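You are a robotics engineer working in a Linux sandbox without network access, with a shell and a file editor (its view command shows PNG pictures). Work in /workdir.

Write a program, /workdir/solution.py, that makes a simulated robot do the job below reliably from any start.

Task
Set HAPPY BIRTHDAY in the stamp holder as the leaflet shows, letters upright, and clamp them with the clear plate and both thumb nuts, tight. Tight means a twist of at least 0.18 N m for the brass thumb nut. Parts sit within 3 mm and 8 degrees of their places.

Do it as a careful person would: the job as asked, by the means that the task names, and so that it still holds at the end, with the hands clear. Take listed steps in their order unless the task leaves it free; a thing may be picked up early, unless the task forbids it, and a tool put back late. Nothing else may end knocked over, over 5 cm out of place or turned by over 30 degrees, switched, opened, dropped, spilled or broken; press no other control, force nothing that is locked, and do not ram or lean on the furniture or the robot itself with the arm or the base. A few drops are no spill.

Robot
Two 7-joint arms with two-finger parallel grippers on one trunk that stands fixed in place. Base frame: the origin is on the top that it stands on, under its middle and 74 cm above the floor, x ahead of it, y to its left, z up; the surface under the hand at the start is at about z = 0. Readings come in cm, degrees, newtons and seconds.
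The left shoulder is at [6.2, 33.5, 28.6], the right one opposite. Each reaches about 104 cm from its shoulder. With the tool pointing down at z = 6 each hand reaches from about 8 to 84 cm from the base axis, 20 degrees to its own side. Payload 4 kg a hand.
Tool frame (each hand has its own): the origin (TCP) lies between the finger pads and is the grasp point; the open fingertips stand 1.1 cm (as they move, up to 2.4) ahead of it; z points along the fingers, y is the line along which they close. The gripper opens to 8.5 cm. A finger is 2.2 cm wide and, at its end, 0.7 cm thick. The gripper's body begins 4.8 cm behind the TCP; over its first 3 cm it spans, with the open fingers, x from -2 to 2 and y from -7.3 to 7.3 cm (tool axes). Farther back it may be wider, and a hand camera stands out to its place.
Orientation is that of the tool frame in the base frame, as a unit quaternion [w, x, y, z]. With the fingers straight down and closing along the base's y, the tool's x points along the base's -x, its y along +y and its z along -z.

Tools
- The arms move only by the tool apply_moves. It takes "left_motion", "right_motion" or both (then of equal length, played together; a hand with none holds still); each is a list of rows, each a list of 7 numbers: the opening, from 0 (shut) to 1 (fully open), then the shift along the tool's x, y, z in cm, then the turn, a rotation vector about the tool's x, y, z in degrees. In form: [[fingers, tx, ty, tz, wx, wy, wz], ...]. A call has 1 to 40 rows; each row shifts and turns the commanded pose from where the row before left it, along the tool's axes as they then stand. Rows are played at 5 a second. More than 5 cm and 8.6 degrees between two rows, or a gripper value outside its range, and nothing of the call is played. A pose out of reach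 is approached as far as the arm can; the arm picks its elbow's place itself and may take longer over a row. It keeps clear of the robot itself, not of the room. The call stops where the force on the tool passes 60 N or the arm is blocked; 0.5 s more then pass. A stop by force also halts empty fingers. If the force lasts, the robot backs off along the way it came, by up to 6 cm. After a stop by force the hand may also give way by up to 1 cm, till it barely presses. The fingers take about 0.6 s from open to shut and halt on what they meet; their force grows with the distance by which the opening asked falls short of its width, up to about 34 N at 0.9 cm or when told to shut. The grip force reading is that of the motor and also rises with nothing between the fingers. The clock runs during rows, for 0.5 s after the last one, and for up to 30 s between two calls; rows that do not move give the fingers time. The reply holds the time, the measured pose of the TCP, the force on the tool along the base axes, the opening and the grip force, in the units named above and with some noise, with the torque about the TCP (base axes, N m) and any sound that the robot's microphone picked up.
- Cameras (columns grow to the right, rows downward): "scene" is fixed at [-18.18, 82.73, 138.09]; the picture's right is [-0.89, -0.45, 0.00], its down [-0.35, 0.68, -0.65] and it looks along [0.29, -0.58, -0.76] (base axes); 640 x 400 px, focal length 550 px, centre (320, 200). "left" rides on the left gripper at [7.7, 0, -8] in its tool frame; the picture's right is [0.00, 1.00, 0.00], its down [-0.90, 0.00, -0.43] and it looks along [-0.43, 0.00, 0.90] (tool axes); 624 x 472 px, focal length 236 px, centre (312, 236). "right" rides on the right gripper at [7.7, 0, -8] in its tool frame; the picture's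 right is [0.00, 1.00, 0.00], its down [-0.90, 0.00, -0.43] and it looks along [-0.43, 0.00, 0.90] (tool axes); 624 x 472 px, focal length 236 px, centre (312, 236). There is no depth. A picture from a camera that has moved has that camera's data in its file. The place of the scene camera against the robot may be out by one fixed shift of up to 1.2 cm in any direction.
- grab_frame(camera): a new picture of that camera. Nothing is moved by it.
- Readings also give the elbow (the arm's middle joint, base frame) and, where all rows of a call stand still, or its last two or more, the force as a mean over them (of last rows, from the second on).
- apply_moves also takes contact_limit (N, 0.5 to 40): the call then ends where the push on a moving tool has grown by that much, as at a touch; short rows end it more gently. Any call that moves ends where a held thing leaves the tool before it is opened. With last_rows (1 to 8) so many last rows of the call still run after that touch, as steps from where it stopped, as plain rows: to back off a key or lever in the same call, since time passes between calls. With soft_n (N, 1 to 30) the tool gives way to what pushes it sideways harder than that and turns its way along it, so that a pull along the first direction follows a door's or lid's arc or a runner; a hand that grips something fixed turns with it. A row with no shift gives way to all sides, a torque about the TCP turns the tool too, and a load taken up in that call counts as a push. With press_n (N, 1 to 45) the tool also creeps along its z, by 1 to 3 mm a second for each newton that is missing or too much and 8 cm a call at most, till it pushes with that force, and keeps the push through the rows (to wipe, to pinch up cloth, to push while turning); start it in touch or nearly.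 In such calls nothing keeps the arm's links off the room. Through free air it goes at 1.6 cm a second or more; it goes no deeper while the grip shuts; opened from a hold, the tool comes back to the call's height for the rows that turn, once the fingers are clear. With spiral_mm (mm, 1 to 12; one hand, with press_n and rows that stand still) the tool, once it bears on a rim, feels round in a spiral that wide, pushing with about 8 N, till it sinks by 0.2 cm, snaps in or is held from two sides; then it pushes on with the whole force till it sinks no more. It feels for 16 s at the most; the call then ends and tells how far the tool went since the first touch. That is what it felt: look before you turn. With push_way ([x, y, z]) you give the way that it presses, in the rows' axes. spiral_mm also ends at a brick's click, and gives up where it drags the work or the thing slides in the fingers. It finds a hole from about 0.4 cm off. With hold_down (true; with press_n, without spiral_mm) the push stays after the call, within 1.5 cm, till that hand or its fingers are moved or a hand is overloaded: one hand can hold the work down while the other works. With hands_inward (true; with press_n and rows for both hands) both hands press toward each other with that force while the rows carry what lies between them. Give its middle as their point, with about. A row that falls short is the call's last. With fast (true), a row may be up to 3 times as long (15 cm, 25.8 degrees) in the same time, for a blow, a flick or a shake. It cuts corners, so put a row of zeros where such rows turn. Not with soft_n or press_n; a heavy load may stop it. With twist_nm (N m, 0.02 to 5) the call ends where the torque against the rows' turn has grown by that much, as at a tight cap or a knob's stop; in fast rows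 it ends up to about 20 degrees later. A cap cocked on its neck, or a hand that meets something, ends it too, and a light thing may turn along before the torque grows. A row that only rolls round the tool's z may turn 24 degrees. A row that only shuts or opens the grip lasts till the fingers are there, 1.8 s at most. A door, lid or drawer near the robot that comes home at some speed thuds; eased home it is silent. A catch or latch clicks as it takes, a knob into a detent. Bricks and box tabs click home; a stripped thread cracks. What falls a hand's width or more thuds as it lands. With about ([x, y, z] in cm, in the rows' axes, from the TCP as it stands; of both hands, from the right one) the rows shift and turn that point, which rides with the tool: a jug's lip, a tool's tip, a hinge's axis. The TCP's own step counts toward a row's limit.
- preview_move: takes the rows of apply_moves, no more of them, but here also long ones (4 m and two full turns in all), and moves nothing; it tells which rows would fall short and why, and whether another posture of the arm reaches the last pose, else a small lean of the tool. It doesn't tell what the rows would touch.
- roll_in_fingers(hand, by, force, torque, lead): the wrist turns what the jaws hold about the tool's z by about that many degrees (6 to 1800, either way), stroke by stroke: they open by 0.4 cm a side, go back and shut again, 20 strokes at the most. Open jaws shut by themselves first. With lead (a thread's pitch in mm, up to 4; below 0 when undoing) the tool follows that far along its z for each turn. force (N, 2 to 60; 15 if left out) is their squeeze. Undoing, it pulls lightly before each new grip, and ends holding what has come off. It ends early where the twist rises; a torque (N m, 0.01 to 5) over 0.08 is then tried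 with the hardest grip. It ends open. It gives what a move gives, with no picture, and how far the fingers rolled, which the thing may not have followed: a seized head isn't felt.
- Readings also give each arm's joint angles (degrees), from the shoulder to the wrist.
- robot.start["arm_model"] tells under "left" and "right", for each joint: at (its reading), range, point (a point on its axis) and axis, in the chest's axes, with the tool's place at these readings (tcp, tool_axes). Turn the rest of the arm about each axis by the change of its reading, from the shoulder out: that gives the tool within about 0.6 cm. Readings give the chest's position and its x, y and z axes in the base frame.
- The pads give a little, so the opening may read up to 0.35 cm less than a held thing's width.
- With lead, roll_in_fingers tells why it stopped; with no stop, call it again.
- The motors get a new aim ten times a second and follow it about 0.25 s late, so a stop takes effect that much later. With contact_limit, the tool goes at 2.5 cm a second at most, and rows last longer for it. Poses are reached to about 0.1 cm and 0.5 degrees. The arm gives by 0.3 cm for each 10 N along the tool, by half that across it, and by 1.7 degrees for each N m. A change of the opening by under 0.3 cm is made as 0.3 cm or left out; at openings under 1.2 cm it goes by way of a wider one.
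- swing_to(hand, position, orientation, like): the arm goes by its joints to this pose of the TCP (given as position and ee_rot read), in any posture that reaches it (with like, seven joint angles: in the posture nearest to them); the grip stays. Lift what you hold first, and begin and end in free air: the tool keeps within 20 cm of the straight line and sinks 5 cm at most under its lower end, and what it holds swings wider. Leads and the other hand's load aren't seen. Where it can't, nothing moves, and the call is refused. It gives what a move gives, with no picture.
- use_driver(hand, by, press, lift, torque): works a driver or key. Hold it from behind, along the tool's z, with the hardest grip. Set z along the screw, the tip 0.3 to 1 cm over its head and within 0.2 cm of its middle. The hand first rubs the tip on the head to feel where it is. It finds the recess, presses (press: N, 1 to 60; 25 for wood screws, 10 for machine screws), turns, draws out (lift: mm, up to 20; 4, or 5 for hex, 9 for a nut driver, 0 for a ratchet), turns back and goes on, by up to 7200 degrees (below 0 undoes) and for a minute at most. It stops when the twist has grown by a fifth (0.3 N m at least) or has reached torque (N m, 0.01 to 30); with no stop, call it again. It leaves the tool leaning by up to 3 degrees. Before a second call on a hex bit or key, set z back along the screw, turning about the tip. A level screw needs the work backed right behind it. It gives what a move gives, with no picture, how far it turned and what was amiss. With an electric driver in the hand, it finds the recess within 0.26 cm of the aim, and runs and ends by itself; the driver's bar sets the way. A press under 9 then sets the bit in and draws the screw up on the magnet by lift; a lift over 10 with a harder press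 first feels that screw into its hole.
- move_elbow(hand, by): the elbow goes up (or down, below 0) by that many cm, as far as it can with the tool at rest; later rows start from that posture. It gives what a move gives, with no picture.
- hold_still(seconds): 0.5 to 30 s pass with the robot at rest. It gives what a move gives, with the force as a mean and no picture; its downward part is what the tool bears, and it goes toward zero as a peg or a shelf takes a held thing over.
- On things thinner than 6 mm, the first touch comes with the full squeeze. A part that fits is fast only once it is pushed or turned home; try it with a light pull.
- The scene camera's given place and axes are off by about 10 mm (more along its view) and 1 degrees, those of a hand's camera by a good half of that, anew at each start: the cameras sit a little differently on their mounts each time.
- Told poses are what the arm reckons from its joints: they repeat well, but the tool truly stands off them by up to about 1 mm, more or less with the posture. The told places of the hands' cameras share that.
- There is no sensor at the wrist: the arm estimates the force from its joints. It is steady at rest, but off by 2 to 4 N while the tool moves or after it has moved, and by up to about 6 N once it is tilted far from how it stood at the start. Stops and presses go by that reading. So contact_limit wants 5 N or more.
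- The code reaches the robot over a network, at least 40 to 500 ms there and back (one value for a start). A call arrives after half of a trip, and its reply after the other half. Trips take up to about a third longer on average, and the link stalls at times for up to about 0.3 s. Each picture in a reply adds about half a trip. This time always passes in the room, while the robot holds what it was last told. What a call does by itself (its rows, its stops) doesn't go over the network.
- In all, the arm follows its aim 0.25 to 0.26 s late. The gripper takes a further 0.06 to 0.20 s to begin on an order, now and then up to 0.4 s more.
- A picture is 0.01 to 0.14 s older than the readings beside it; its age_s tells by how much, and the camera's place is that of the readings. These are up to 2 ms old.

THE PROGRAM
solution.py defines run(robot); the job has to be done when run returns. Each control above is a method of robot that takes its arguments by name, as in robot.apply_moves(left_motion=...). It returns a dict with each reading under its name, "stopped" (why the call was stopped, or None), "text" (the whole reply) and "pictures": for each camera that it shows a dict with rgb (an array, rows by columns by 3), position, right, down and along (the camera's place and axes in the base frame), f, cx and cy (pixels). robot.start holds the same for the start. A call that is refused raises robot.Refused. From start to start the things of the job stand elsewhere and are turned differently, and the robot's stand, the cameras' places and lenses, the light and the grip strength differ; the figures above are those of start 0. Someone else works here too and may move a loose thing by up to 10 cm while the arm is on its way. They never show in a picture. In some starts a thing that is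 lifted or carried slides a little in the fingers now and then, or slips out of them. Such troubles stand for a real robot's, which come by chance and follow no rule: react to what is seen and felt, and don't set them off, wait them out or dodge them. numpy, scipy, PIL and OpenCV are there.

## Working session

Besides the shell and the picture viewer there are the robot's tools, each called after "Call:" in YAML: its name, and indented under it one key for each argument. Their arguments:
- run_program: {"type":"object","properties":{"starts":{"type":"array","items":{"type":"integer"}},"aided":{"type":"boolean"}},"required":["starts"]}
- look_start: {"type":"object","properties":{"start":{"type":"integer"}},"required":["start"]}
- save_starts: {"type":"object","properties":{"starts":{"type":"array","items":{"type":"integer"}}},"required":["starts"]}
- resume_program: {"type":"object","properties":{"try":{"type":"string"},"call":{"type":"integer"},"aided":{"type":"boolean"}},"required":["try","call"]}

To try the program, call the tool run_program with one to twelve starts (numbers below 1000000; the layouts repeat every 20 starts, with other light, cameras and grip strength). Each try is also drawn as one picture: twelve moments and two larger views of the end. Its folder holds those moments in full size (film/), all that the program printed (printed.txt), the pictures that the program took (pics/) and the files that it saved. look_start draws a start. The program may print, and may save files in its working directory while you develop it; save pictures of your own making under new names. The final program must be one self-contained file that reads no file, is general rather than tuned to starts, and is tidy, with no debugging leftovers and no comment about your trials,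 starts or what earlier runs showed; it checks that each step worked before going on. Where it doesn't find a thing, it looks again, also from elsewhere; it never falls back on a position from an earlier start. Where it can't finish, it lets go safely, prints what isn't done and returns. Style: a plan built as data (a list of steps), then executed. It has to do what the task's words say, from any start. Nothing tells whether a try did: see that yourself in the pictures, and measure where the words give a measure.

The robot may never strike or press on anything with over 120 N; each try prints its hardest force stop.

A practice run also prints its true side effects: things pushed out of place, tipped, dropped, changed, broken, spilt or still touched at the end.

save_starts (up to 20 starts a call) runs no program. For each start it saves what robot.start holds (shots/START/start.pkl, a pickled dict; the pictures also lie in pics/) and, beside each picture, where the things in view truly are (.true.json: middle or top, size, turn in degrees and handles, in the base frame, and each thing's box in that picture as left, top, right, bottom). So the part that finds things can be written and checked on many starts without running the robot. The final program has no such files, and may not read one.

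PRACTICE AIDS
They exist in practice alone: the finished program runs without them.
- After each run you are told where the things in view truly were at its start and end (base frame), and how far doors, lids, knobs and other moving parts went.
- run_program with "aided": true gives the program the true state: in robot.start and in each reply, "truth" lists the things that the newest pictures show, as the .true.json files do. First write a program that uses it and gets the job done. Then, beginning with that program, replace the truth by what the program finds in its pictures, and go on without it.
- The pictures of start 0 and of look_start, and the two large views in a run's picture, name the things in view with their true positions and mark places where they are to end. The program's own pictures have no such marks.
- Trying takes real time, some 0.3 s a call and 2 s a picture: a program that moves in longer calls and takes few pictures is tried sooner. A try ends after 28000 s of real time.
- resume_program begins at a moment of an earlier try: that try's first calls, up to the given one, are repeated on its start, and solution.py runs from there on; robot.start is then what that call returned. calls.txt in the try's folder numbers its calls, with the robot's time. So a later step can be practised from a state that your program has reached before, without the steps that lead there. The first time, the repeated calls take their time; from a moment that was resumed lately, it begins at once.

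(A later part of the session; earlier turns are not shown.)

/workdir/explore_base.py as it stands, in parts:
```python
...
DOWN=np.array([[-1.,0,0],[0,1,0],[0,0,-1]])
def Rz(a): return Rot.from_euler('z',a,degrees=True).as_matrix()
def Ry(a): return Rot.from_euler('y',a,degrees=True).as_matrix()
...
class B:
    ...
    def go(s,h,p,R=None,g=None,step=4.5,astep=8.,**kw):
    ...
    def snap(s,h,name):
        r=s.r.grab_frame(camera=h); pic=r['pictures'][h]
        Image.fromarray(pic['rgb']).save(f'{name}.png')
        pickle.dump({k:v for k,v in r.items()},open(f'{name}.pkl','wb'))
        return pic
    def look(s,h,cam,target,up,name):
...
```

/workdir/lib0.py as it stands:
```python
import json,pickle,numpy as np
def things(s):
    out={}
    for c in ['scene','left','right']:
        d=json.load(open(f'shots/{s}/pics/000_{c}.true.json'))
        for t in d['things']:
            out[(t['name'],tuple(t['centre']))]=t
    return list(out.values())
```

Call:
run_program:
  starts: [0]
  aided: true

```text
start 0: the program ran to its end; ended at 26 s after 24 calls; force stops 0; side effects: none; picture: runs/003_start0/film.png
truly, at the start (base frame, cm): letter h peg middle [43.3, 11.2, 3.5], turned 52.0 degrees; letter a peg middle [48.4, -28.8, 3.5], turned 177.0 degrees; letter p peg middle [42.1, 7.0, 3.5], turned -93.0 degrees; letter p peg middle [41.3, -38.2, 3.5], turned 57.0 degrees; letter y peg middle [37.4, 21.4, 3.5], turned -169.0 degrees; letter b peg middle [37.7, -23.5, 3.5], turned -60.0 degrees; letter i peg middle [51.0, 11.1, 1.3], turned -1.0 degrees; letter r peg middle [46.1, -22.4, 3.5], turned 33.0 degrees; letter t peg middle [37.7, 7.1, 3.5], turned -100.0 degrees; letter h peg middle [39.8, -41.6, 3.5], turned 153.0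 degrees; letter d peg middle [31.1, 25.5, 3.5], turned 164.0 degrees; letter a peg middle [33.1, -6.7, 3.5], turned -52.0 degrees; letter y peg middle [30.7, -27.4, 3.5], turned -50.0 degrees; clamp plate middle [38.5, -7.0, 4.0], turned -90.0 degrees; brass thumb nut middle [46.8, -5.3, 2.4], turned -175.0 degrees; brass thumb nut middle [46.7, -12.4, 2.4], turned -154.0 degrees
truly, at the end (base frame, cm): letter h peg middle [43.3, 11.2, 3.5], turned 52.0 degrees; letter a peg middle [48.4, -28.8, 3.5], turned 177.0 degrees; letter p peg middle [42.1, 7.0, 3.5], turned -93.0 degrees; letter p peg middle [41.3, -38.2, 3.5], turned 57.0 degrees; letter y peg middle [37.4, 21.4, 3.5], turned -169.0 degrees; letter b peg middle [37.7, -23.5, 3.5], turned -60.0 degrees; letter i peg middle [51.0, 11.1, 1.3], turned -1.0 degrees; letter r peg middle [46.1, -22.4, 3.5], turned 33.0 degrees; letter t peg middle [37.7, 7.1, 3.5], turned -100.0 degrees; letter h peg middle [39.8, -41.6, 3.5], turned 153.0 degrees; letter d peg middle [31.1, 25.5, 3.5], turned 164.0 degrees; letter a peg middle [33.1, -6.7, 3.5], turned -52.0 degrees; letter y peg middle [30.7, -27.4, 3.5], turned -50.0 degrees; clamp plate middle [38.5, -7.0, 4.0], turned -90.0 degrees; brass thumb nut middle [46.8, -5.3, 2.4], turned -175.0 degrees; brass thumb nut middle [46.7, -12.4, 2.4], turned -154.0 degrees
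.0, 0.0, 1.0, 0.0]
left_ft_force: [0.4, -0.1, -0.2]
left_moment: [0.01, 0.05, -0.01]
left_finger_gap: 8.53
left_gripper_force: 0.0
left_joint angles: [27.2, 40.1, -14.6, 52.5, 9.3, 88.4, 141.2]
left_elbow: [30.21, 21.18, 60.87]
right_position: [34.93, -45.06, 29.93]
right_ee_rot: [0.003, -0.001, 1.0, 0.001]
right_ft_force: [2.2, 1.5, -0.3]
right_moment: [0.08, 0.49, 0.03]
right_finger_gap: 8.53
right_gripper_force: 0.0
right_joint angles: [42.9, 0.7, 68.0, 107.8, -0.9, 71.6, -154.6]
right_elbow: [7.4, -32.99, 70.68]
right joints allow a turn about the tool's z of: [20.0, -330.0]
chest position: [0.01, -0.01, 28.57]
chest axes: [[1.0, 0.0, 0.0], [0.0, 1.0, 0.0], [0.0, 0.0, 1.0]]
dict_keys(['stopped', 'text', 't', 'left_position', 'left_ee_rot', 'left_ft_force', 'left_moment', 'left_finger_gap', 'left_gripper_force', 'left_joint angles', 'left_elbow', 'right_position', 'right_ee_rot', 'right_ft_force', 'right_moment', 'right_finger_gap', 'right_gripper_force', 'right_joint angles', 'right_elbow', "right joints allow a turn about the tool's z of", 'chest position', 'chest axes', 'truth', 'pictures'])
left go [40.  0. 30.] at [4.005e+01 1.000e-02 3.001e+01] err 0.05 0.16 stop None F [2.7, -0.5, 0.5] gap 8.53 pics [] t 2.9
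left go [ 50.77 -10.    25.3 ] at [50.87 -9.98 25.35] err 0.11 0.17 stop None F [2.7, -2.5, -0.4] gap 8.53 pics [] t 4.5
left go [57.84 -3.   21.59] at [57.83 -2.95 21.56] err 0.06 0.27 stop None F [1.8, -1.3, 0.4] gap 8.53 pics [] t 6.0
left go [ 57.84 -17.    21.59] at [ 57.93 -16.88  21.69] err 0.18 0.27 stop None F [2.1, 0.1, -0.7] gap 8.53 pics [] t 8.4
left go [35. -7. 25.] at [35.08 -6.97 25.03] err 0.09 0.43 stop None F [1.8, 0.3, 0.5] gap 8.53 pics [] t 11.2
left go [30.51 -7.   11.46] at [30.63 -7.02 11.45] err 0.13 0.25 stop None F [0.5, -1.3, 0.2] gap 8.53 pics [] t 13.1
left go [27. -7. 10.] at [27.11 -6.96  9.95] err 0.13 0.28 stop None F [2.0, -0.6, 0.3] gap 8.53 pics [] t 14.8
left go [38. -7. 10.] at [38.   -7.06 10.08] err 0.10 0.20 stop None F [1.4, -1.2, 0.2] gap 8.53 pics [] t 17.0
left go [46. -7. 10.] at [46.07 -6.99 10.01] err 0.07 0.38 stop None F [1.8, 0.3, 0.4] gap 8.53 pics [] t 18.3
left go [42.  9.  9.] at [42.09  8.99  9.03] err 0.10 0.28 stop None F [0.0, -1.3, 0.5] gap 8.53 pics [] t 20.8
left go [50. 11.  9.] at [49.97 11.01  8.94] err 0.07 0.20 stop None F [1.3, -3.6, -1.1] gap 8.53 pics [] t 22.8
left go [30. 15. 12.] at [30.06 15.06 11.99] err 0.09 0.20 stop None F [2.4, -2.1, 0.4] gap 8.53 pics [] t 25.4
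```

```bash
cd /workdir; ls runs/003_start0 runs/003_start0/pics; head -20 runs/003_start0/printed.txt; cat runs/003_start0/calls.txt | head; cat > mont.py <<'E'
import sys
from PIL import Image
def mont(out,files,cols=2,scale=1.0,crop=None):
    ims=[Image.open(f).convert('RGB') for f in files]
    if crop: ims=[i.crop(crop) for i in ims]
    ims=[i.resize((int(i.width*scale),int(i.height*scale)),Image.LANCZOS) for i in ims]
    w=max(i.width for i in ims);h=max(i.height for i in ims)
    W=Image.new('RGB',(w*cols,h*((len(ims)+cols-1)//cols)))
    for k,i in enumerate(ims): W.paste(i,((k%cols)*w,(k//cols)*h))
    W.save(out)
if __name__=='__main__':
    mont(sys.argv[1],sys.argv[4:],int(sys.argv[2]),float(sys.argv[3]))
E
cd runs/003_start0; python3 -c "
from PIL import Image
W=Image.new('RGB',(1872,1416))
for k,n in enumerate(['leaf0','leaf1','leaf2']):
    im=Image.open(n+'.png').rotate(180).crop((0,100,624,472))
    im.resize((1560,930),Image.LANCZOS).save(f'/tmp/l{k}.png')
"
```

```text
runs/003_start0:
calls.txt
film
film.png
leaf0.pkl
leaf0.png
leaf1.pkl
leaf1.png
leaf2.pkl
leaf2.png
pics
printed.txt
solution.py
top0.pkl
top0.png
top1.pkl
top1.png
top2.pkl
top2.png
top3.pkl
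top3.png
top4.pkl
top4.png
top5.pkl
top5.png
top6.pkl
top6.png
top7.pkl
top7.png

runs/003_start0/pics:
000_left.json
000_left.png
000_right.json
000_right.png
000_scene.json
000_scene.png
004_left.json
004_left.png
007_left.json
007_left.png
009_left.json
009_left.png
012_left.json
012_left.png
014_left.json
014_left.png
016_left.json
016_left.png
019_left.json
019_left.png
021_left.json
021_left.png
023_left.json
023_left.png
026_left.json
026_left.png
028_left.json
028_left.png
['Refused', 'start']
right go [ 35. -45.  30.] at [ 34.93 -45.06  29.93] err 0.12 0.38 stop None F [2.2, 1.5, -0.3] gap 8.53 pics [] t 1.4
t: 1.4
left_position: [54.31, 0.96, 29.16]
left_ee_rot: [0.0, 0.0, 1.0, 0.0]
left_ft_force: [0.4, -0.1, -0.2]
left_moment: [0.01, 0.05, -0.01]
left_finger_gap: 8.53
left_gripper_force: 0.0
left_joint angles: [27.2, 40.1, -14.6, 52.5, 9.3, 88.4, 141.2]
left_elbow: [30.21, 21.18, 60.87]
right_position: [34.93, -45.06, 29.93]
right_ee_rot: [0.003, -0.001, 1.0, 0.001]
right_ft_force: [2.2, 1.5, -0.3]
right_moment: [0.08, 0.49, 0.03]
right_finger_gap: 8.53
right_gripper_force: 0.0
right_joint angles: [42.9, 0.7, 68.0, 107.8, -0.9, 71.6, -154.6]
right_elbow: [7.4, -32.99, 70.68]
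right joints allow a turn about the tool's z of: [20.0, -330.0]
1 1.4 s apply_moves
2 2.9 s apply_moves
3 4.5 s apply_moves
4 4.6 s grab_frame
5 6.0 s apply_moves
6 6.0 s grab_frame
7 8.4 s apply_moves
8 8.5 s grab_frame
9 11.2 s apply_moves
10 11.3 s grab_frame
```

View /tmp/l1.png

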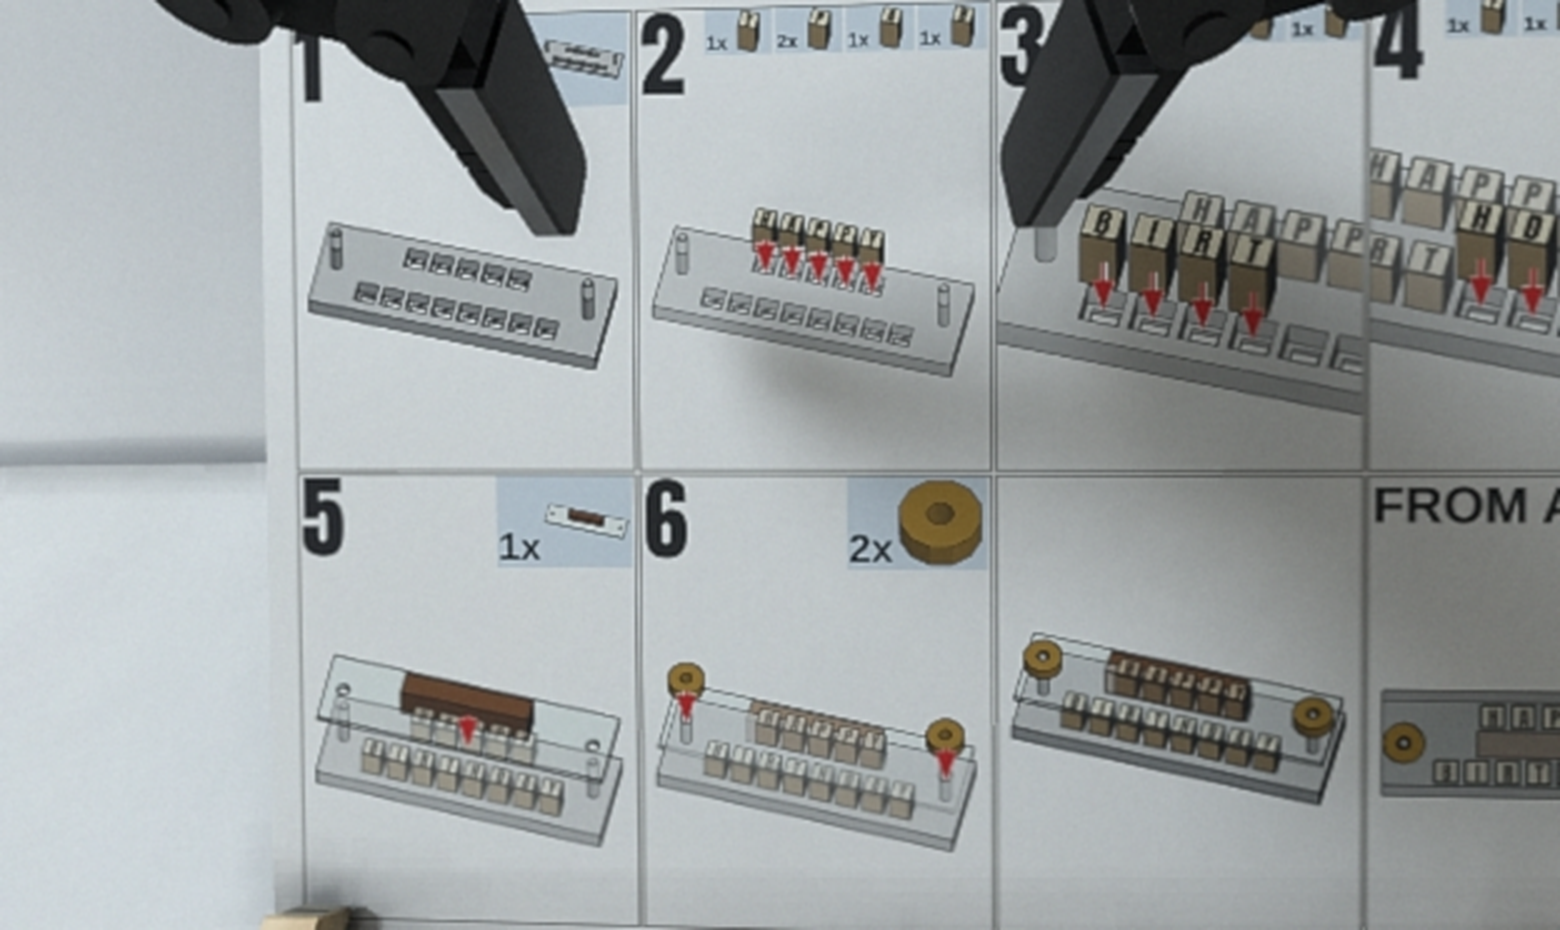

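View /tmp/l2.png

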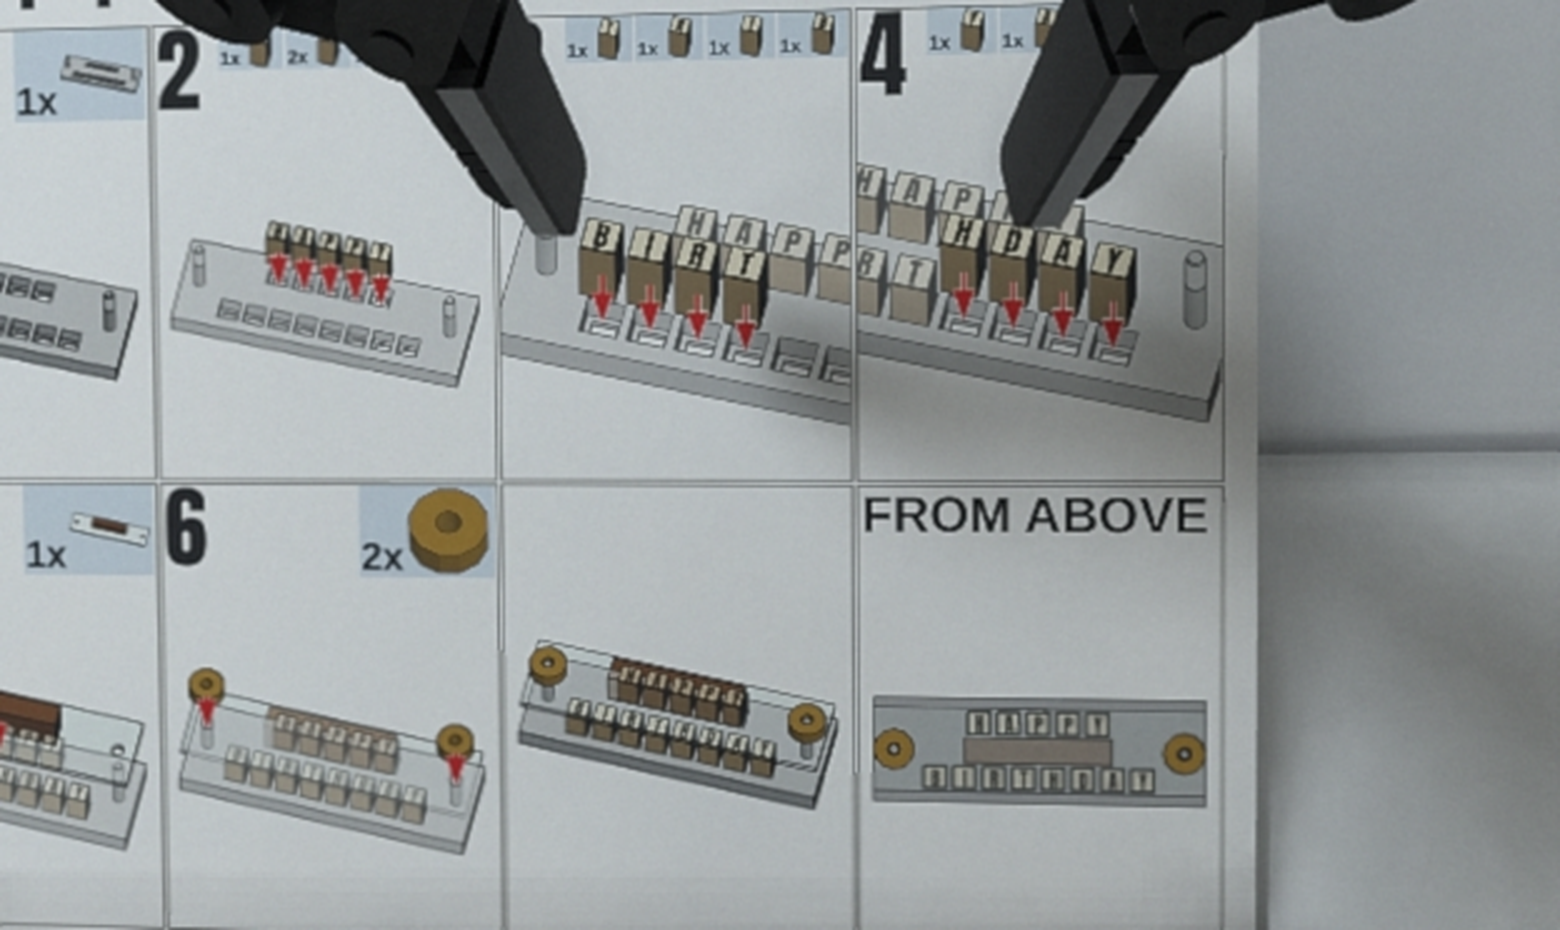

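```bash
cd /workdir/runs/003_start0; python3 ../../mont.py /tmp/a.png 2 1.5 top0.png top1.png top2.png top3.png;  python3 ../../mont.py /tmp/b.png 2 1.5 top4.png top5.png top6.png top7.png
```

```text
(no output)
```

View /tmp/a.png

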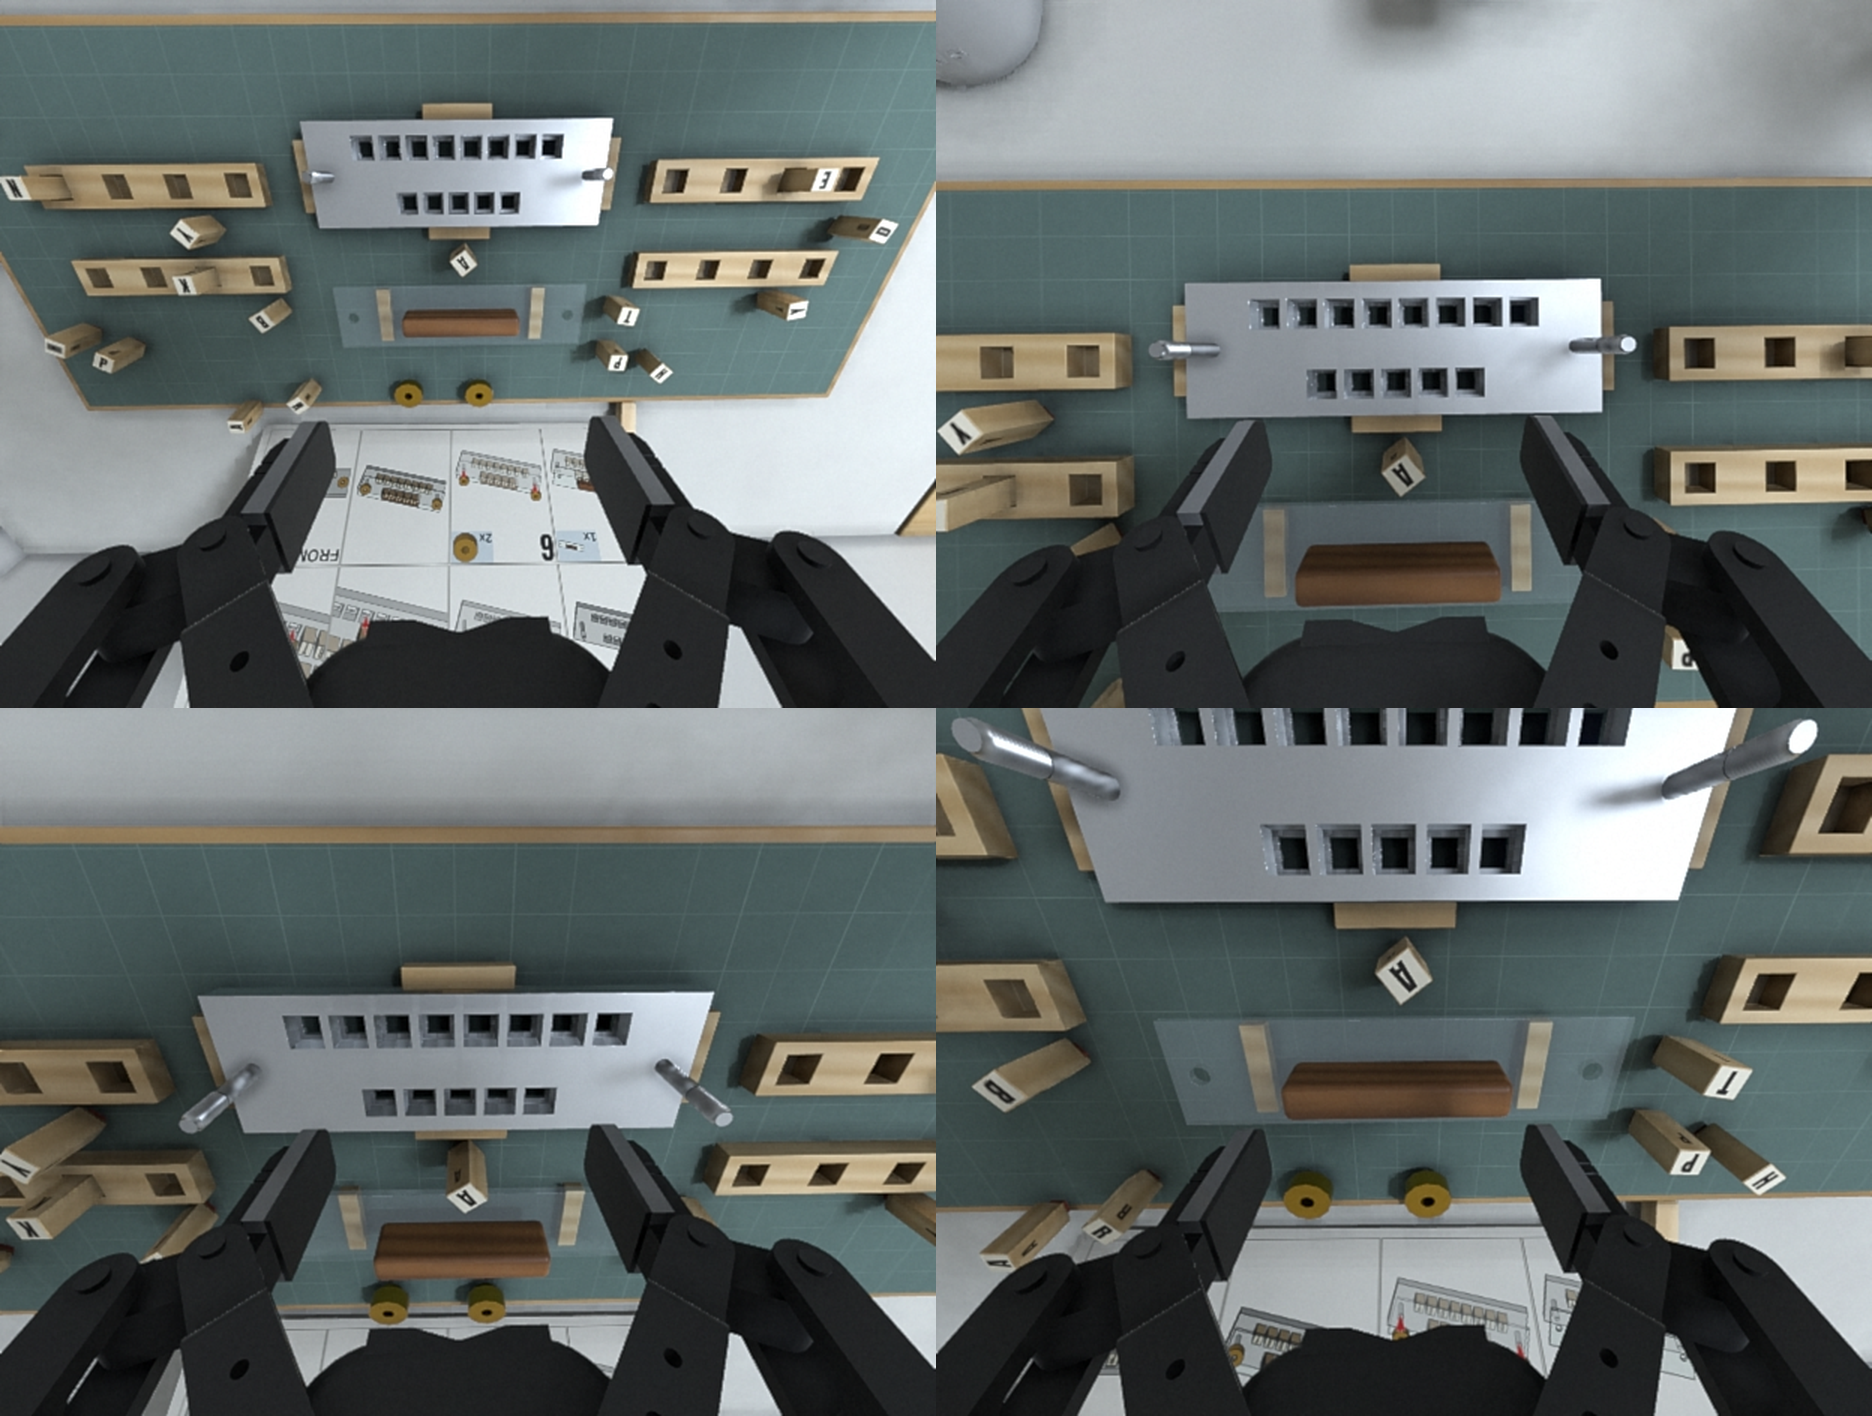

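View /tmp/b.png

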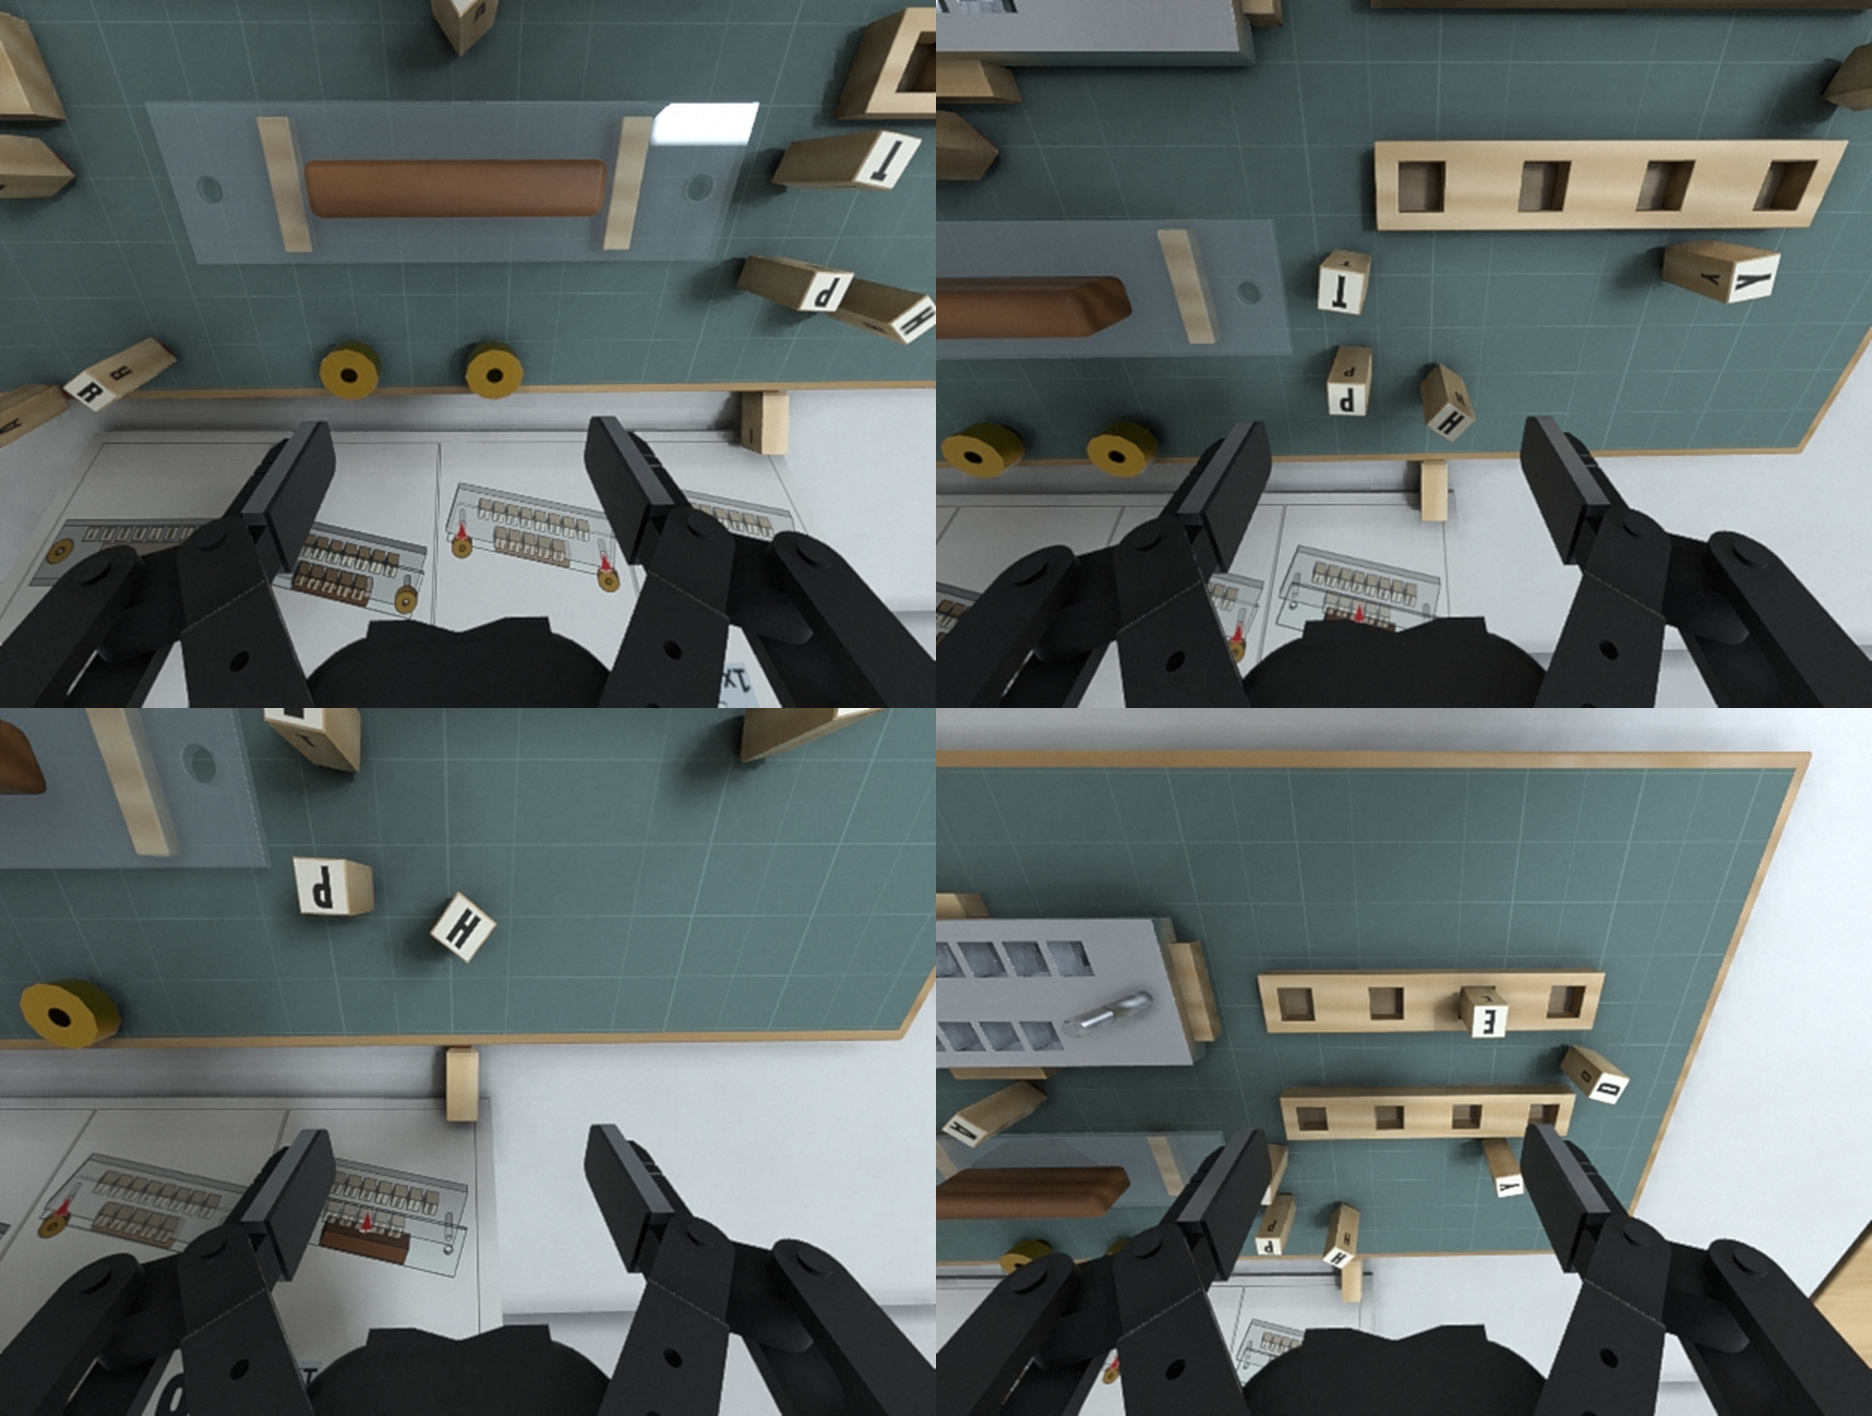

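```bash
cd /workdir; python3 -c "
from lib0 import *
for s in range(20):
    for t in things(s):
        if 'leaflet' in t['name'] or not any(k in t['name'] for k in ['peg','plate','nut']): print(s,t, [u['centre'] for u in things(s) if 'plate' in u['name']])
"
cat explore_base.py > solution.py; cat >> solution.py <<'E'
def yawgo(b,h,p,psi0,psi1,tilt=0):
    p0=b.cmd[h][0]
    n=int(abs(psi1-psi0)//100)+1
    for i in range(1,n+1):
        b.go(h,p0+(np.array(p)-p0)*i/n,Rz(psi0+(psi1-psi0)*i/n-180)@Ry(tilt*i/n)@DOWN)
    print('  joints',b.last[h+'_joint angles'],[ (k,v) for k,v in b.last.items() if 'allow' in k])
def run(robot):
    b=B(robot)
    H=np.array([26.5,-7,0])
    b.go('right',[35,-50,30],DOWN)
    b.go('left',[36,0,30],DOWN)
    psi=-180;k=0
    for ps,off,z,tilt in [(-180,(3,0),13,0),(-180,(7,3),20,25),(-135,(0,0),14,0),(-90,(0,0),12,0),(-90,(0,-5),18,20),(-45,(0,0),14,0),(0,(-2,0),13,0),(0,(2,0),12,-25),(45,(0,0),14,0),(85,(0,0),13,0)]:
        yawgo(b,'left',H+[off[0],off[1],z],psi,ps,tilt); psi=ps
        b.snap('left',f'calL{k}');k+=1
    yawgo(b,'left',H+[0,0,20],psi,-180,0)
    b.look('left',[16,3,13],[26,3,4],[1,0,1],'side0')
    b.go('left',b.cmd['left'][0]+[0,0,8])
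    b.look('left',[30,3,14],[40,5,3],[1,0,1],'side1')
    b.go('left',b.cmd['left'][0]+[0,0,8])
    b.look('left',[39,-8,13],[47,-8,2],[1,0,1],'side2')
    b.go('left',b.cmd['left'][0]+[-3,0,8])
    b.go('left',[35,30,25],DOWN)
    yawgo(b,'left',[45,25,22],-180,-270+360-360+0 if False else -180,0)
    b.go('right',[36,-15,28],DOWN)
    psi=180;k=0
    for ps,off,z,tilt in [(180,(3,0),13,0),(180,(7,3),20,25),(135,(0,0),14,0),(90,(0,0),12,0),(90,(0,5),18,20),(45,(0,0),14,0),(0,(-2,0),13,0),(0,(2,0),12,-25),(-45,(0,0),14,0),(-85,(0,0),13,0)]:
        yawgo(b,'right',H+[off[0],off[1],z],psi,ps,tilt); psi=ps
        b.snap('right',f'calR{k}');k+=1
    b.go('right',[30,-20,20])
    b.snap('scene','sc0')
    print(robot.preview_move(right_motion=[[1,0,0,0,0,0,100]]))
    print(robot.preview_move(right_motion=[[1,0,0,0,0,0,-100],[1,70,0,0,0,0,0]]))
    print(robot.preview_move(right_motion=[[1,0,0,0,0,0,-100]]))
E
```

```text
8 {'name': 'letter stamp leaflet', 'centre': [56.3, -5.4, 13.3], 'size': [42.0, 19.3, 26.5], 'yaw': -92.0, 'tilt': 0, 'foot_top_z': [0.0, 26.5], 'box': [267, 163, 624, 449]} [[33.5, 3.0, 4.0]]
15 {'name': 'letter stamp leaflet', 'centre': [61.7, -10.0, 13.3], 'size': [42.0, 19.3, 26.5], 'yaw': -90.0, 'tilt': 0, 'foot_top_z': [0.0, 26.5], 'box': [425, 199, 624, 466]} [[38.5, -7.0, 4.0]]
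```

Call:
run_program:
  starts: [0]

```text
start 0: the program ran to its end; ended at 72 s after 62 calls; force stops 0; side effects: none; picture: runs/004_start0/film.png
truly, at the start (base frame, cm): letter h peg middle [43.3, 11.2, 3.5], turned 52.0 degrees; letter a peg middle [48.4, -28.8, 3.5], turned 177.0 degrees; letter p peg middle [42.1, 7.0, 3.5], turned -93.0 degrees; letter p peg middle [41.3, -38.2, 3.5], turned 57.0 degrees; letter y peg middle [37.4, 21.4, 3.5], turned -169.0 degrees; letter b peg middle [37.7, -23.5, 3.5], turned -60.0 degrees; letter i peg middle [51.0, 11.1, 1.3], turned -1.0 degrees; letter r peg middle [46.1, -22.4, 3.5], turned 33.0 degrees; letter t peg middle [37.7, 7.1, 3.5], turned -100.0 degrees; letter h peg middle [39.8, -41.6, 3.5], turned 153.0 degrees; letter d peg middle [31.1, 25.5, 3.5], turned 164.0 degrees; letter a peg middle [33.1, -6.7, 3.5], turned -52.0 degrees; letter y peg middle [30.7, -27.4, 3.5], turned -50.0 degrees; clamp plate middle [38.5, -7.0, 4.0], turned -90.0 degrees; brass thumb nut middle [46.8, -5.3, 2.4], turned -175.0 degrees; brass thumb nut middle [46.7, -12.4, 2.4], turned -154.0 degrees
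truly, at the end (base frame, cm): letter h peg middle [43.3, 11.2, 3.5], turned 52.0 degrees; letter a peg middle [48.4, -28.8, 3.5], turned 177.0 degrees; letter p peg middle [42.1, 7.0, 3.5], turned -93.0 degrees; letter y peg middle [37.4, 21.4, 3.5], turned -169.0 degrees; letter b peg middle [37.7, -23.5, 3.5], turned -60.0 degrees; letter i peg middle [51.0, 11.1, 1.3], turned -1.0 degrees; letter r peg middle [46.1, -22.4, 3.5], turned 33.0 degrees; letter t peg middle [37.7, 7.1, 3.5], turned -100.0 degrees; letter d peg middle [31.1, 25.5, 3.5], turned 164.0 degrees; letter a peg middle [33.1, -6.7, 3.5], turned -52.0 degrees; letter y peg middle [30.7, -27.4, 3.5], turned -50.0 degrees; clamp plate middle [38.5, -7.0, 4.0], turned -90.0 degrees; brass thumb nut middle [46.8, -5.3, 2.4], turned -175.0 degrees; brass thumb nut middle [46.7, -12.4, 2.4], turned -154.0 degrees; letter k peg middle [34.5, -28.6, 3.7], turned -90.0 degrees; stamp holder middle [27.0, -7.0, 4.6], turned -90.0 degrees
.2, -63.4, 117.5, -175.2] [("right joints allow a turn about the tool's z of", [0.0, -360.0])]
right go [26.5 -7.  12. ] at [29.14 -5.98 16.32] err 5.16 62.47 stop None F [0.0, -0.2, 0.4] gap 8.53 pics [] t 58.3
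  joints [88.6, 76.8, 116.5, 113.1, -63.3, 117.5, -175.6] [("right joints allow a turn about the tool's z of", [0.0, -360.0])]
right go [26.5 -2.  18. ] at [29.13 -6.13 16.27] err 5.19 62.60 stop None F [0.3, -0.3, 0.5] gap 8.53 pics [] t 59.4
  joints [88.6, 76.8, 116.6, 113.6, -63.3, 117.3, -175.5] [("right joints allow a turn about the tool's z of", [0.0, -360.0])]
right go [26.5 -7.  14. ] at [29.03 -6.18 16.27] err 3.50 106.73 stop None F [0.6, -0.2, 0.2] gap 8.53 pics [] t 60.5
  joints [88.7, 76.8, 116.7, 113.8, -63.2, 117.2, -175.4] [("right joints allow a turn about the tool's z of", [0.0, -360.0])]
right go [24.5 -7.  13. ] at [29.09 -6.27 16.18] err 5.63 151.06 stop None F [0.3, 0.6, 1.3] gap 8.53 pics [] t 61.6
  joints [88.6, 76.9, 116.7, 114.0, -63.3, 117.2, -175.6] [("right joints allow a turn about the tool's z of", [0.0, -360.0])]
right go [28.5 -7.  12. ] at [29.05 -6.4  16.2 ] err 4.28 151.43 stop None F [0.5, 1.1, 0.8] gap 8.53 pics [] t 62.7
  joints [88.5, 76.8, 116.8, 114.3, -63.2, 117.2, -175.7] [("right joints allow a turn about the tool's z of", [0.0, -360.0])]
right go [26.5 -7.  14. ] at [26.57 -7.04 13.96] err 0.09 0.27 stop None F [0.6, 1.2, 0.2] gap 8.53 pics [] t 67.9
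  joints [107.1, 41.2, 85.5, 123.8, -47.9, 62.4, -40.9] [("right joints allow a turn about the tool's z of", [120.0, -350.0])]
right go [26.5 -7.  13. ] at [26.54 -7.05 12.94] err 0.09 0.17 stop None F [0.7, -0.8, 1.3] gap 8.53 pics [] t 69.8
  joints [106.7, 50.5, 92.3, 124.4, -54.8, 70.6, -72.9] [("right joints allow a turn about the tool's z of", [90.0, -360.0])]
right go [ 30. -20.  20.] at [ 30.07 -20.11  19.94] err 0.14 0.43 stop None F [0.3, 0.3, 0.1] gap 8.53 pics [] t 71.5
{'stopped': None, 'text': 'every row is in reach', 'every row is in reach': '', 'pictures': {}}
{'stopped': None, 'text': 'right hand would fall short: row 2 (row 2: joint 4 at its end (1 is at the shoulder); short by 26.6 cm and 0.0 degrees; no clear posture reaches the last pose from here)', 'right hand would fall short': 'row 2 (row 2: joint 4 at its end (1 is at the shoulder); short by 26.6 cm and 0.0 degrees; no clear posture reaches the last pose from here)', 'pictures': {}}
{'stopped': None, 'text': 'every row is in reach', 'every row is in reach': '', 'pictures': {}}
```

```bash
cd /workdir; cut -c1-190 runs/004_start0/printed.txt | head -62; cd runs/004_start0;  python3 ../../mont.py /tmp/a.png 2 1.5 side0.png side1.png side2.png sc0.png
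```

```text
right go [ 35. -50.  30.] at [ 35.02 -50.    30.01] err 0.02 0.20 stop None F [0.0, 1.3, 0.5] gap 8.53 pics [] t 2.3
left go [36.  0. 30.] at [35.98  0.08 29.95] err 0.10 0.11 stop None F [3.2, 0.7, 0.0] gap 8.53 pics [] t 4.1
left go [29.5 -7.  13. ] at [29.45 -7.   12.95] err 0.07 0.16 stop None F [0.7, -0.1, 0.1] gap 8.53 pics [] t 5.6
  joints [47.7, 33.7, -17.9, 97.6, 12.8, 50.8, 109.1] [("left joints allow a turn about the tool's z of", [110.0, -350.0])]
left go [33.5 -4.  20. ] at [33.55 -3.96 20.02] err 0.07 0.17 stop None F [1.1, -0.6, -0.5] gap 8.53 pics [] t 7.3
  joints [28.8, 41.5, -24.9, 75.4, -2.8, 82.2, 130.6] [("left joints allow a turn about the tool's z of", [100.0, -350.0])]
left go [26.5 -7.  14. ] at [26.52 -7.04 14.03] err 0.05 0.24 stop None F [0.2, -1.0, 1.4] gap 8.53 pics [] t 9.8
  joints [57.5, 30.0, -7.5, 100.1, 4.8, 50.1, 67.7] [("left joints allow a turn about the tool's z of", [160.0, -290.0])]
left go [26.5 -7.  12. ] at [26.55 -6.96 11.97] err 0.07 0.30 stop None F [2.2, -0.8, 1.3] gap 8.53 pics [] t 11.9
  joints [65.9, 31.5, 5.0, 101.8, -3.9, 47.0, 31.1] [("left joints allow a turn about the tool's z of", [200.0, -250.0])]
left go [ 26.5 -12.   18. ] at [ 26.51 -11.99  18.05] err 0.05 0.24 stop None F [3.8, 1.0, 1.8] gap 8.53 pics [] t 13.4
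  joints [56.1, 22.7, -4.0, 107.5, -15.1, 33.6, 41.8] [("left joints allow a turn about the tool's z of", [200.0, -260.0])]
left go [26.5 -7.  14. ] at [26.47 -6.95 14.06] err 0.08 0.26 stop None F [0.1, -2.2, 1.0] gap 8.53 pics [] t 15.7
  joints [74.3, 29.9, 17.2, 100.8, -11.3, 50.9, -7.1] [("left joints allow a turn about the tool's z of", [250.0, -200.0])]
left go [24.5 -7.  13. ] at [24.53 -7.   13.01] err 0.03 0.26 stop None F [0.7, 0.2, 0.4] gap 8.53 pics [] t 17.8
  joints [84.0, 31.3, 27.9, 103.4, -18.7, 50.0, -47.6] [("left joints allow a turn about the tool's z of", [300.0, -150.0])]
left go [28.5 -7.  12. ] at [28.5  -7.03 12.  ] err 0.03 0.24 stop None F [0.7, -1.4, 1.5] gap 8.53 pics [] t 19.5
  joints [59.6, 43.8, 19.6, 85.3, -31.3, 75.1, -28.5] [("left joints allow a turn about the tool's z of", [280.0, -170.0])]
left go [26.5 -7.  14. ] at [26.55 -6.98 14.06] err 0.08 0.31 stop None F [2.2, -2.0, -0.5] gap 8.53 pics [] t 21.9
  joints [89.5, 33.7, 40.7, 101.4, -26.5, 54.7, -83.0] [("left joints allow a turn about the tool's z of", [340.0, -110.0])]
left go [26.5 -7.  13. ] at [26.5 -7.  13. ] err 0.00 0.28 stop None F [2.7, -0.3, 0.3] gap 8.53 pics [] t 23.7
  joints [95.7, 37.9, 51.1, 102.5, -34.9, 56.6, -115.3] [("left joints allow a turn about the tool's z of", [360.0, -70.0])]
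left go [26.5  -7.   15.33] at [26.58 -6.99 15.31] err 0.08 0.17 stop None F [1.2, -1.9, -0.9] gap 8.53 pics [] t 27.1
left go [26.5  -7.   17.67] at [26.61 -6.98 17.58] err 0.14 0.17 stop None F [1.4, -1.8, -0.3] gap 8.53 pics [] t 30.1
left go [26.5 -7.  20. ] at [26.55 -6.96 19.87] err 0.14 0.36 stop None F [-0.1, -2.4, -0.7] gap 8.53 pics [] t 33.0
  joints [51.3, 26.2, -16.5, 94.9, 8.3, 60.0, 109.9] [("left joints allow a turn about the tool's z of", [120.0, -330.0])]
left go [26.18  3.    8.56] at [26.2   3.05  8.41] err 0.16 0.34 stop None F [1.3, -2.8, 0.4] gap 8.53 pics [] t 34.6
left go [26.18  3.   16.56] at [26.18  3.06 16.43] err 0.14 0.43 stop None F [1.8, -0.3, -1.7] gap 8.53 pics [] t 35.8
left go [39.62  4.43  8.63] at [39.56  4.44  8.45] err 0.19 0.25 stop None F [2.3, -1.7, 1.3] gap 8.53 pics [] t 38.1
left go [39.62  4.43 16.63] at [39.61  4.41 16.41] err 0.23 0.25 stop None F [0.9, -2.3, -1.1] gap 8.53 pics [] t 40.1
left go [48.03 -8.    6.54] at [48.14 -7.96  6.29] err 0.28 0.18 stop None F [1.5, -2.5, -1.0] gap 8.53 pics [] t 41.7
left go [45.03 -8.   14.54] at [45.04 -7.95 14.34] err 0.21 0.03 stop None F [2.2, 0.5, -0.5] gap 8.53 pics [] t 42.9
left go [35. 30. 25.] at [35.06 30.12 24.76] err 0.27 0.16 stop None F [1.6, -3.4, -0.4] gap 8.53 pics [] t 45.7
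left go [45. 25. 22.] at [45.05 24.96 21.69] err 0.32 0.26 stop None F [2.3, -1.0, 1.2] gap 8.53 pics [] t 47.0
  joints [15.9, 17.7, 5.9, 102.9, -2.1, 59.6, 170.9] [("left joints allow a turn about the tool's z of", [10.0, -360.0])]
right go [ 36. -15.  28.] at [ 36.01 -15.05  28.02] err 0.05 0.20 stop None F [0.0, -0.4, 1.5] gap 8.53 pics [] t 51.1
right go [29.5 -7.  13. ] at [29.55 -6.93 13.02] err 0.09 0.11 stop None F [-0.6, -3.2, 0.6] gap 8.53 pics [] t 53.5
  joints [100.2, 65.0, 103.1, 120.9, -62.1, 87.7, -157.0] [("right joints allow a turn about the tool's z of", [20.0, -360.0])]
right go [33.5 -4.  20. ] at [33.47 -3.9  20.12] err 0.16 0.12 stop None F [0.0, -0.7, -1.0] gap 8.53 pics [] t 55.2
  joints [76.3, 58.8, 87.1, 89.2, -53.4, 112.3, -167.4] [("right joints allow a turn about the tool's z of", [10.0, -360.0])]
right go [26.5 -7.  14. ] at [29.13 -5.98 16.29] err 3.63 19.79 stop None F [1.2, 0.2, 0.8] gap 8.53 pics [] t 57.1
  joints [88.7, 76.9, 116.6, 113.2, -63.4, 117.5, -175.2] [("right joints allow a turn about the tool's z of", [0.0, -360.0])]
right go [26.5 -7.  12. ] at [29.14 -5.98 16.32] err 5.16 62.47 stop None F [0.0, -0.2, 0.4] gap 8.53 pics [] t 58.3
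  joints [88.6, 76.8, 116.5, 113.1, -63.3, 117.5, -175.6] [("right joints allow a turn about the tool's z of", [0.0, -360.0])]
right go [26.5 -2.  18. ] at [29.13 -6.13 16.27] err 5.19 62.60 stop None F [0.3, -0.3, 0.5] gap 8.53 pics [] t 59.4
  joints [88.6, 76.8, 116.6, 113.6, -63.3, 117.3, -175.5] [("right joints allow a turn about the tool's z of", [0.0, -360.0])]
right go [26.5 -7.  14. ] at [29.03 -6.18 16.27] err 3.50 106.73 stop None F [0.6, -0.2, 0.2] gap 8.53 pics [] t 60.5
  joints [88.7, 76.8, 116.7, 113.8, -63.2, 117.2, -175.4] [("right joints allow a turn about the tool's z of", [0.0, -360.0])]
right go [24.5 -7.  13. ] at [29.09 -6.27 16.18] err 5.63 151.06 stop None F [0.3, 0.6, 1.3] gap 8.53 pics [] t 61.6
  joints [88.6, 76.9, 116.7, 114.0, -63.3, 117.2, -175.6] [("right joints allow a turn about the tool's z of", [0.0, -360.0])]
right go [28.5 -7.  12. ] at [29.05 -6.4  16.2 ] err 4.28 151.43 stop None F [0.5, 1.1, 0.8] gap 8.53 pics [] t 62.7
  joints [88.5, 76.8, 116.8, 114.3, -63.2, 117.2, -175.7] [("right joints allow a turn about the tool's z of", [0.0, -360.0])]
right go [26.5 -7.  14. ] at [26.57 -7.04 13.96] err 0.09 0.27 stop None F [0.6, 1.2, 0.2] gap 8.53 pics [] t 67.9
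  joints [107.1, 41.2, 85.5, 123.8, -47.9, 62.4, -40.9] [("right joints allow a turn about the tool's z of", [120.0, -350.0])]
right go [26.5 -7.  13. ] at [26.54 -7.05 12.94] err 0.09 0.17 stop None F [0.7, -0.8, 1.3] gap 8.53 pics [] t 69.8
  joints [106.7, 50.5, 92.3, 124.4, -54.8, 70.6, -72.9] [("right joints allow a turn about the tool's z of", [90.0, -360.0])]
right go [ 30. -20.  20.] at [ 30.07 -20.11  19.94] err 0.14 0.43 stop None F [0.3, 0.3, 0.1] gap 8.53 pics [] t 71.5
{'stopped': None, 'text': 'every row is in reach', 'every row is in reach': '', 'pictures': {}}
{'stopped': None, 'text': 'right hand would fall short: row 2 (row 2: joint 4 at its end (1 is at the shoulder); short by 26.6 cm and 0.0 degrees; no clear posture reaches the last pose from
{'stopped': None, 'text': 'every row is in reach', 'every row is in reach': '', 'pictures': {}}
```

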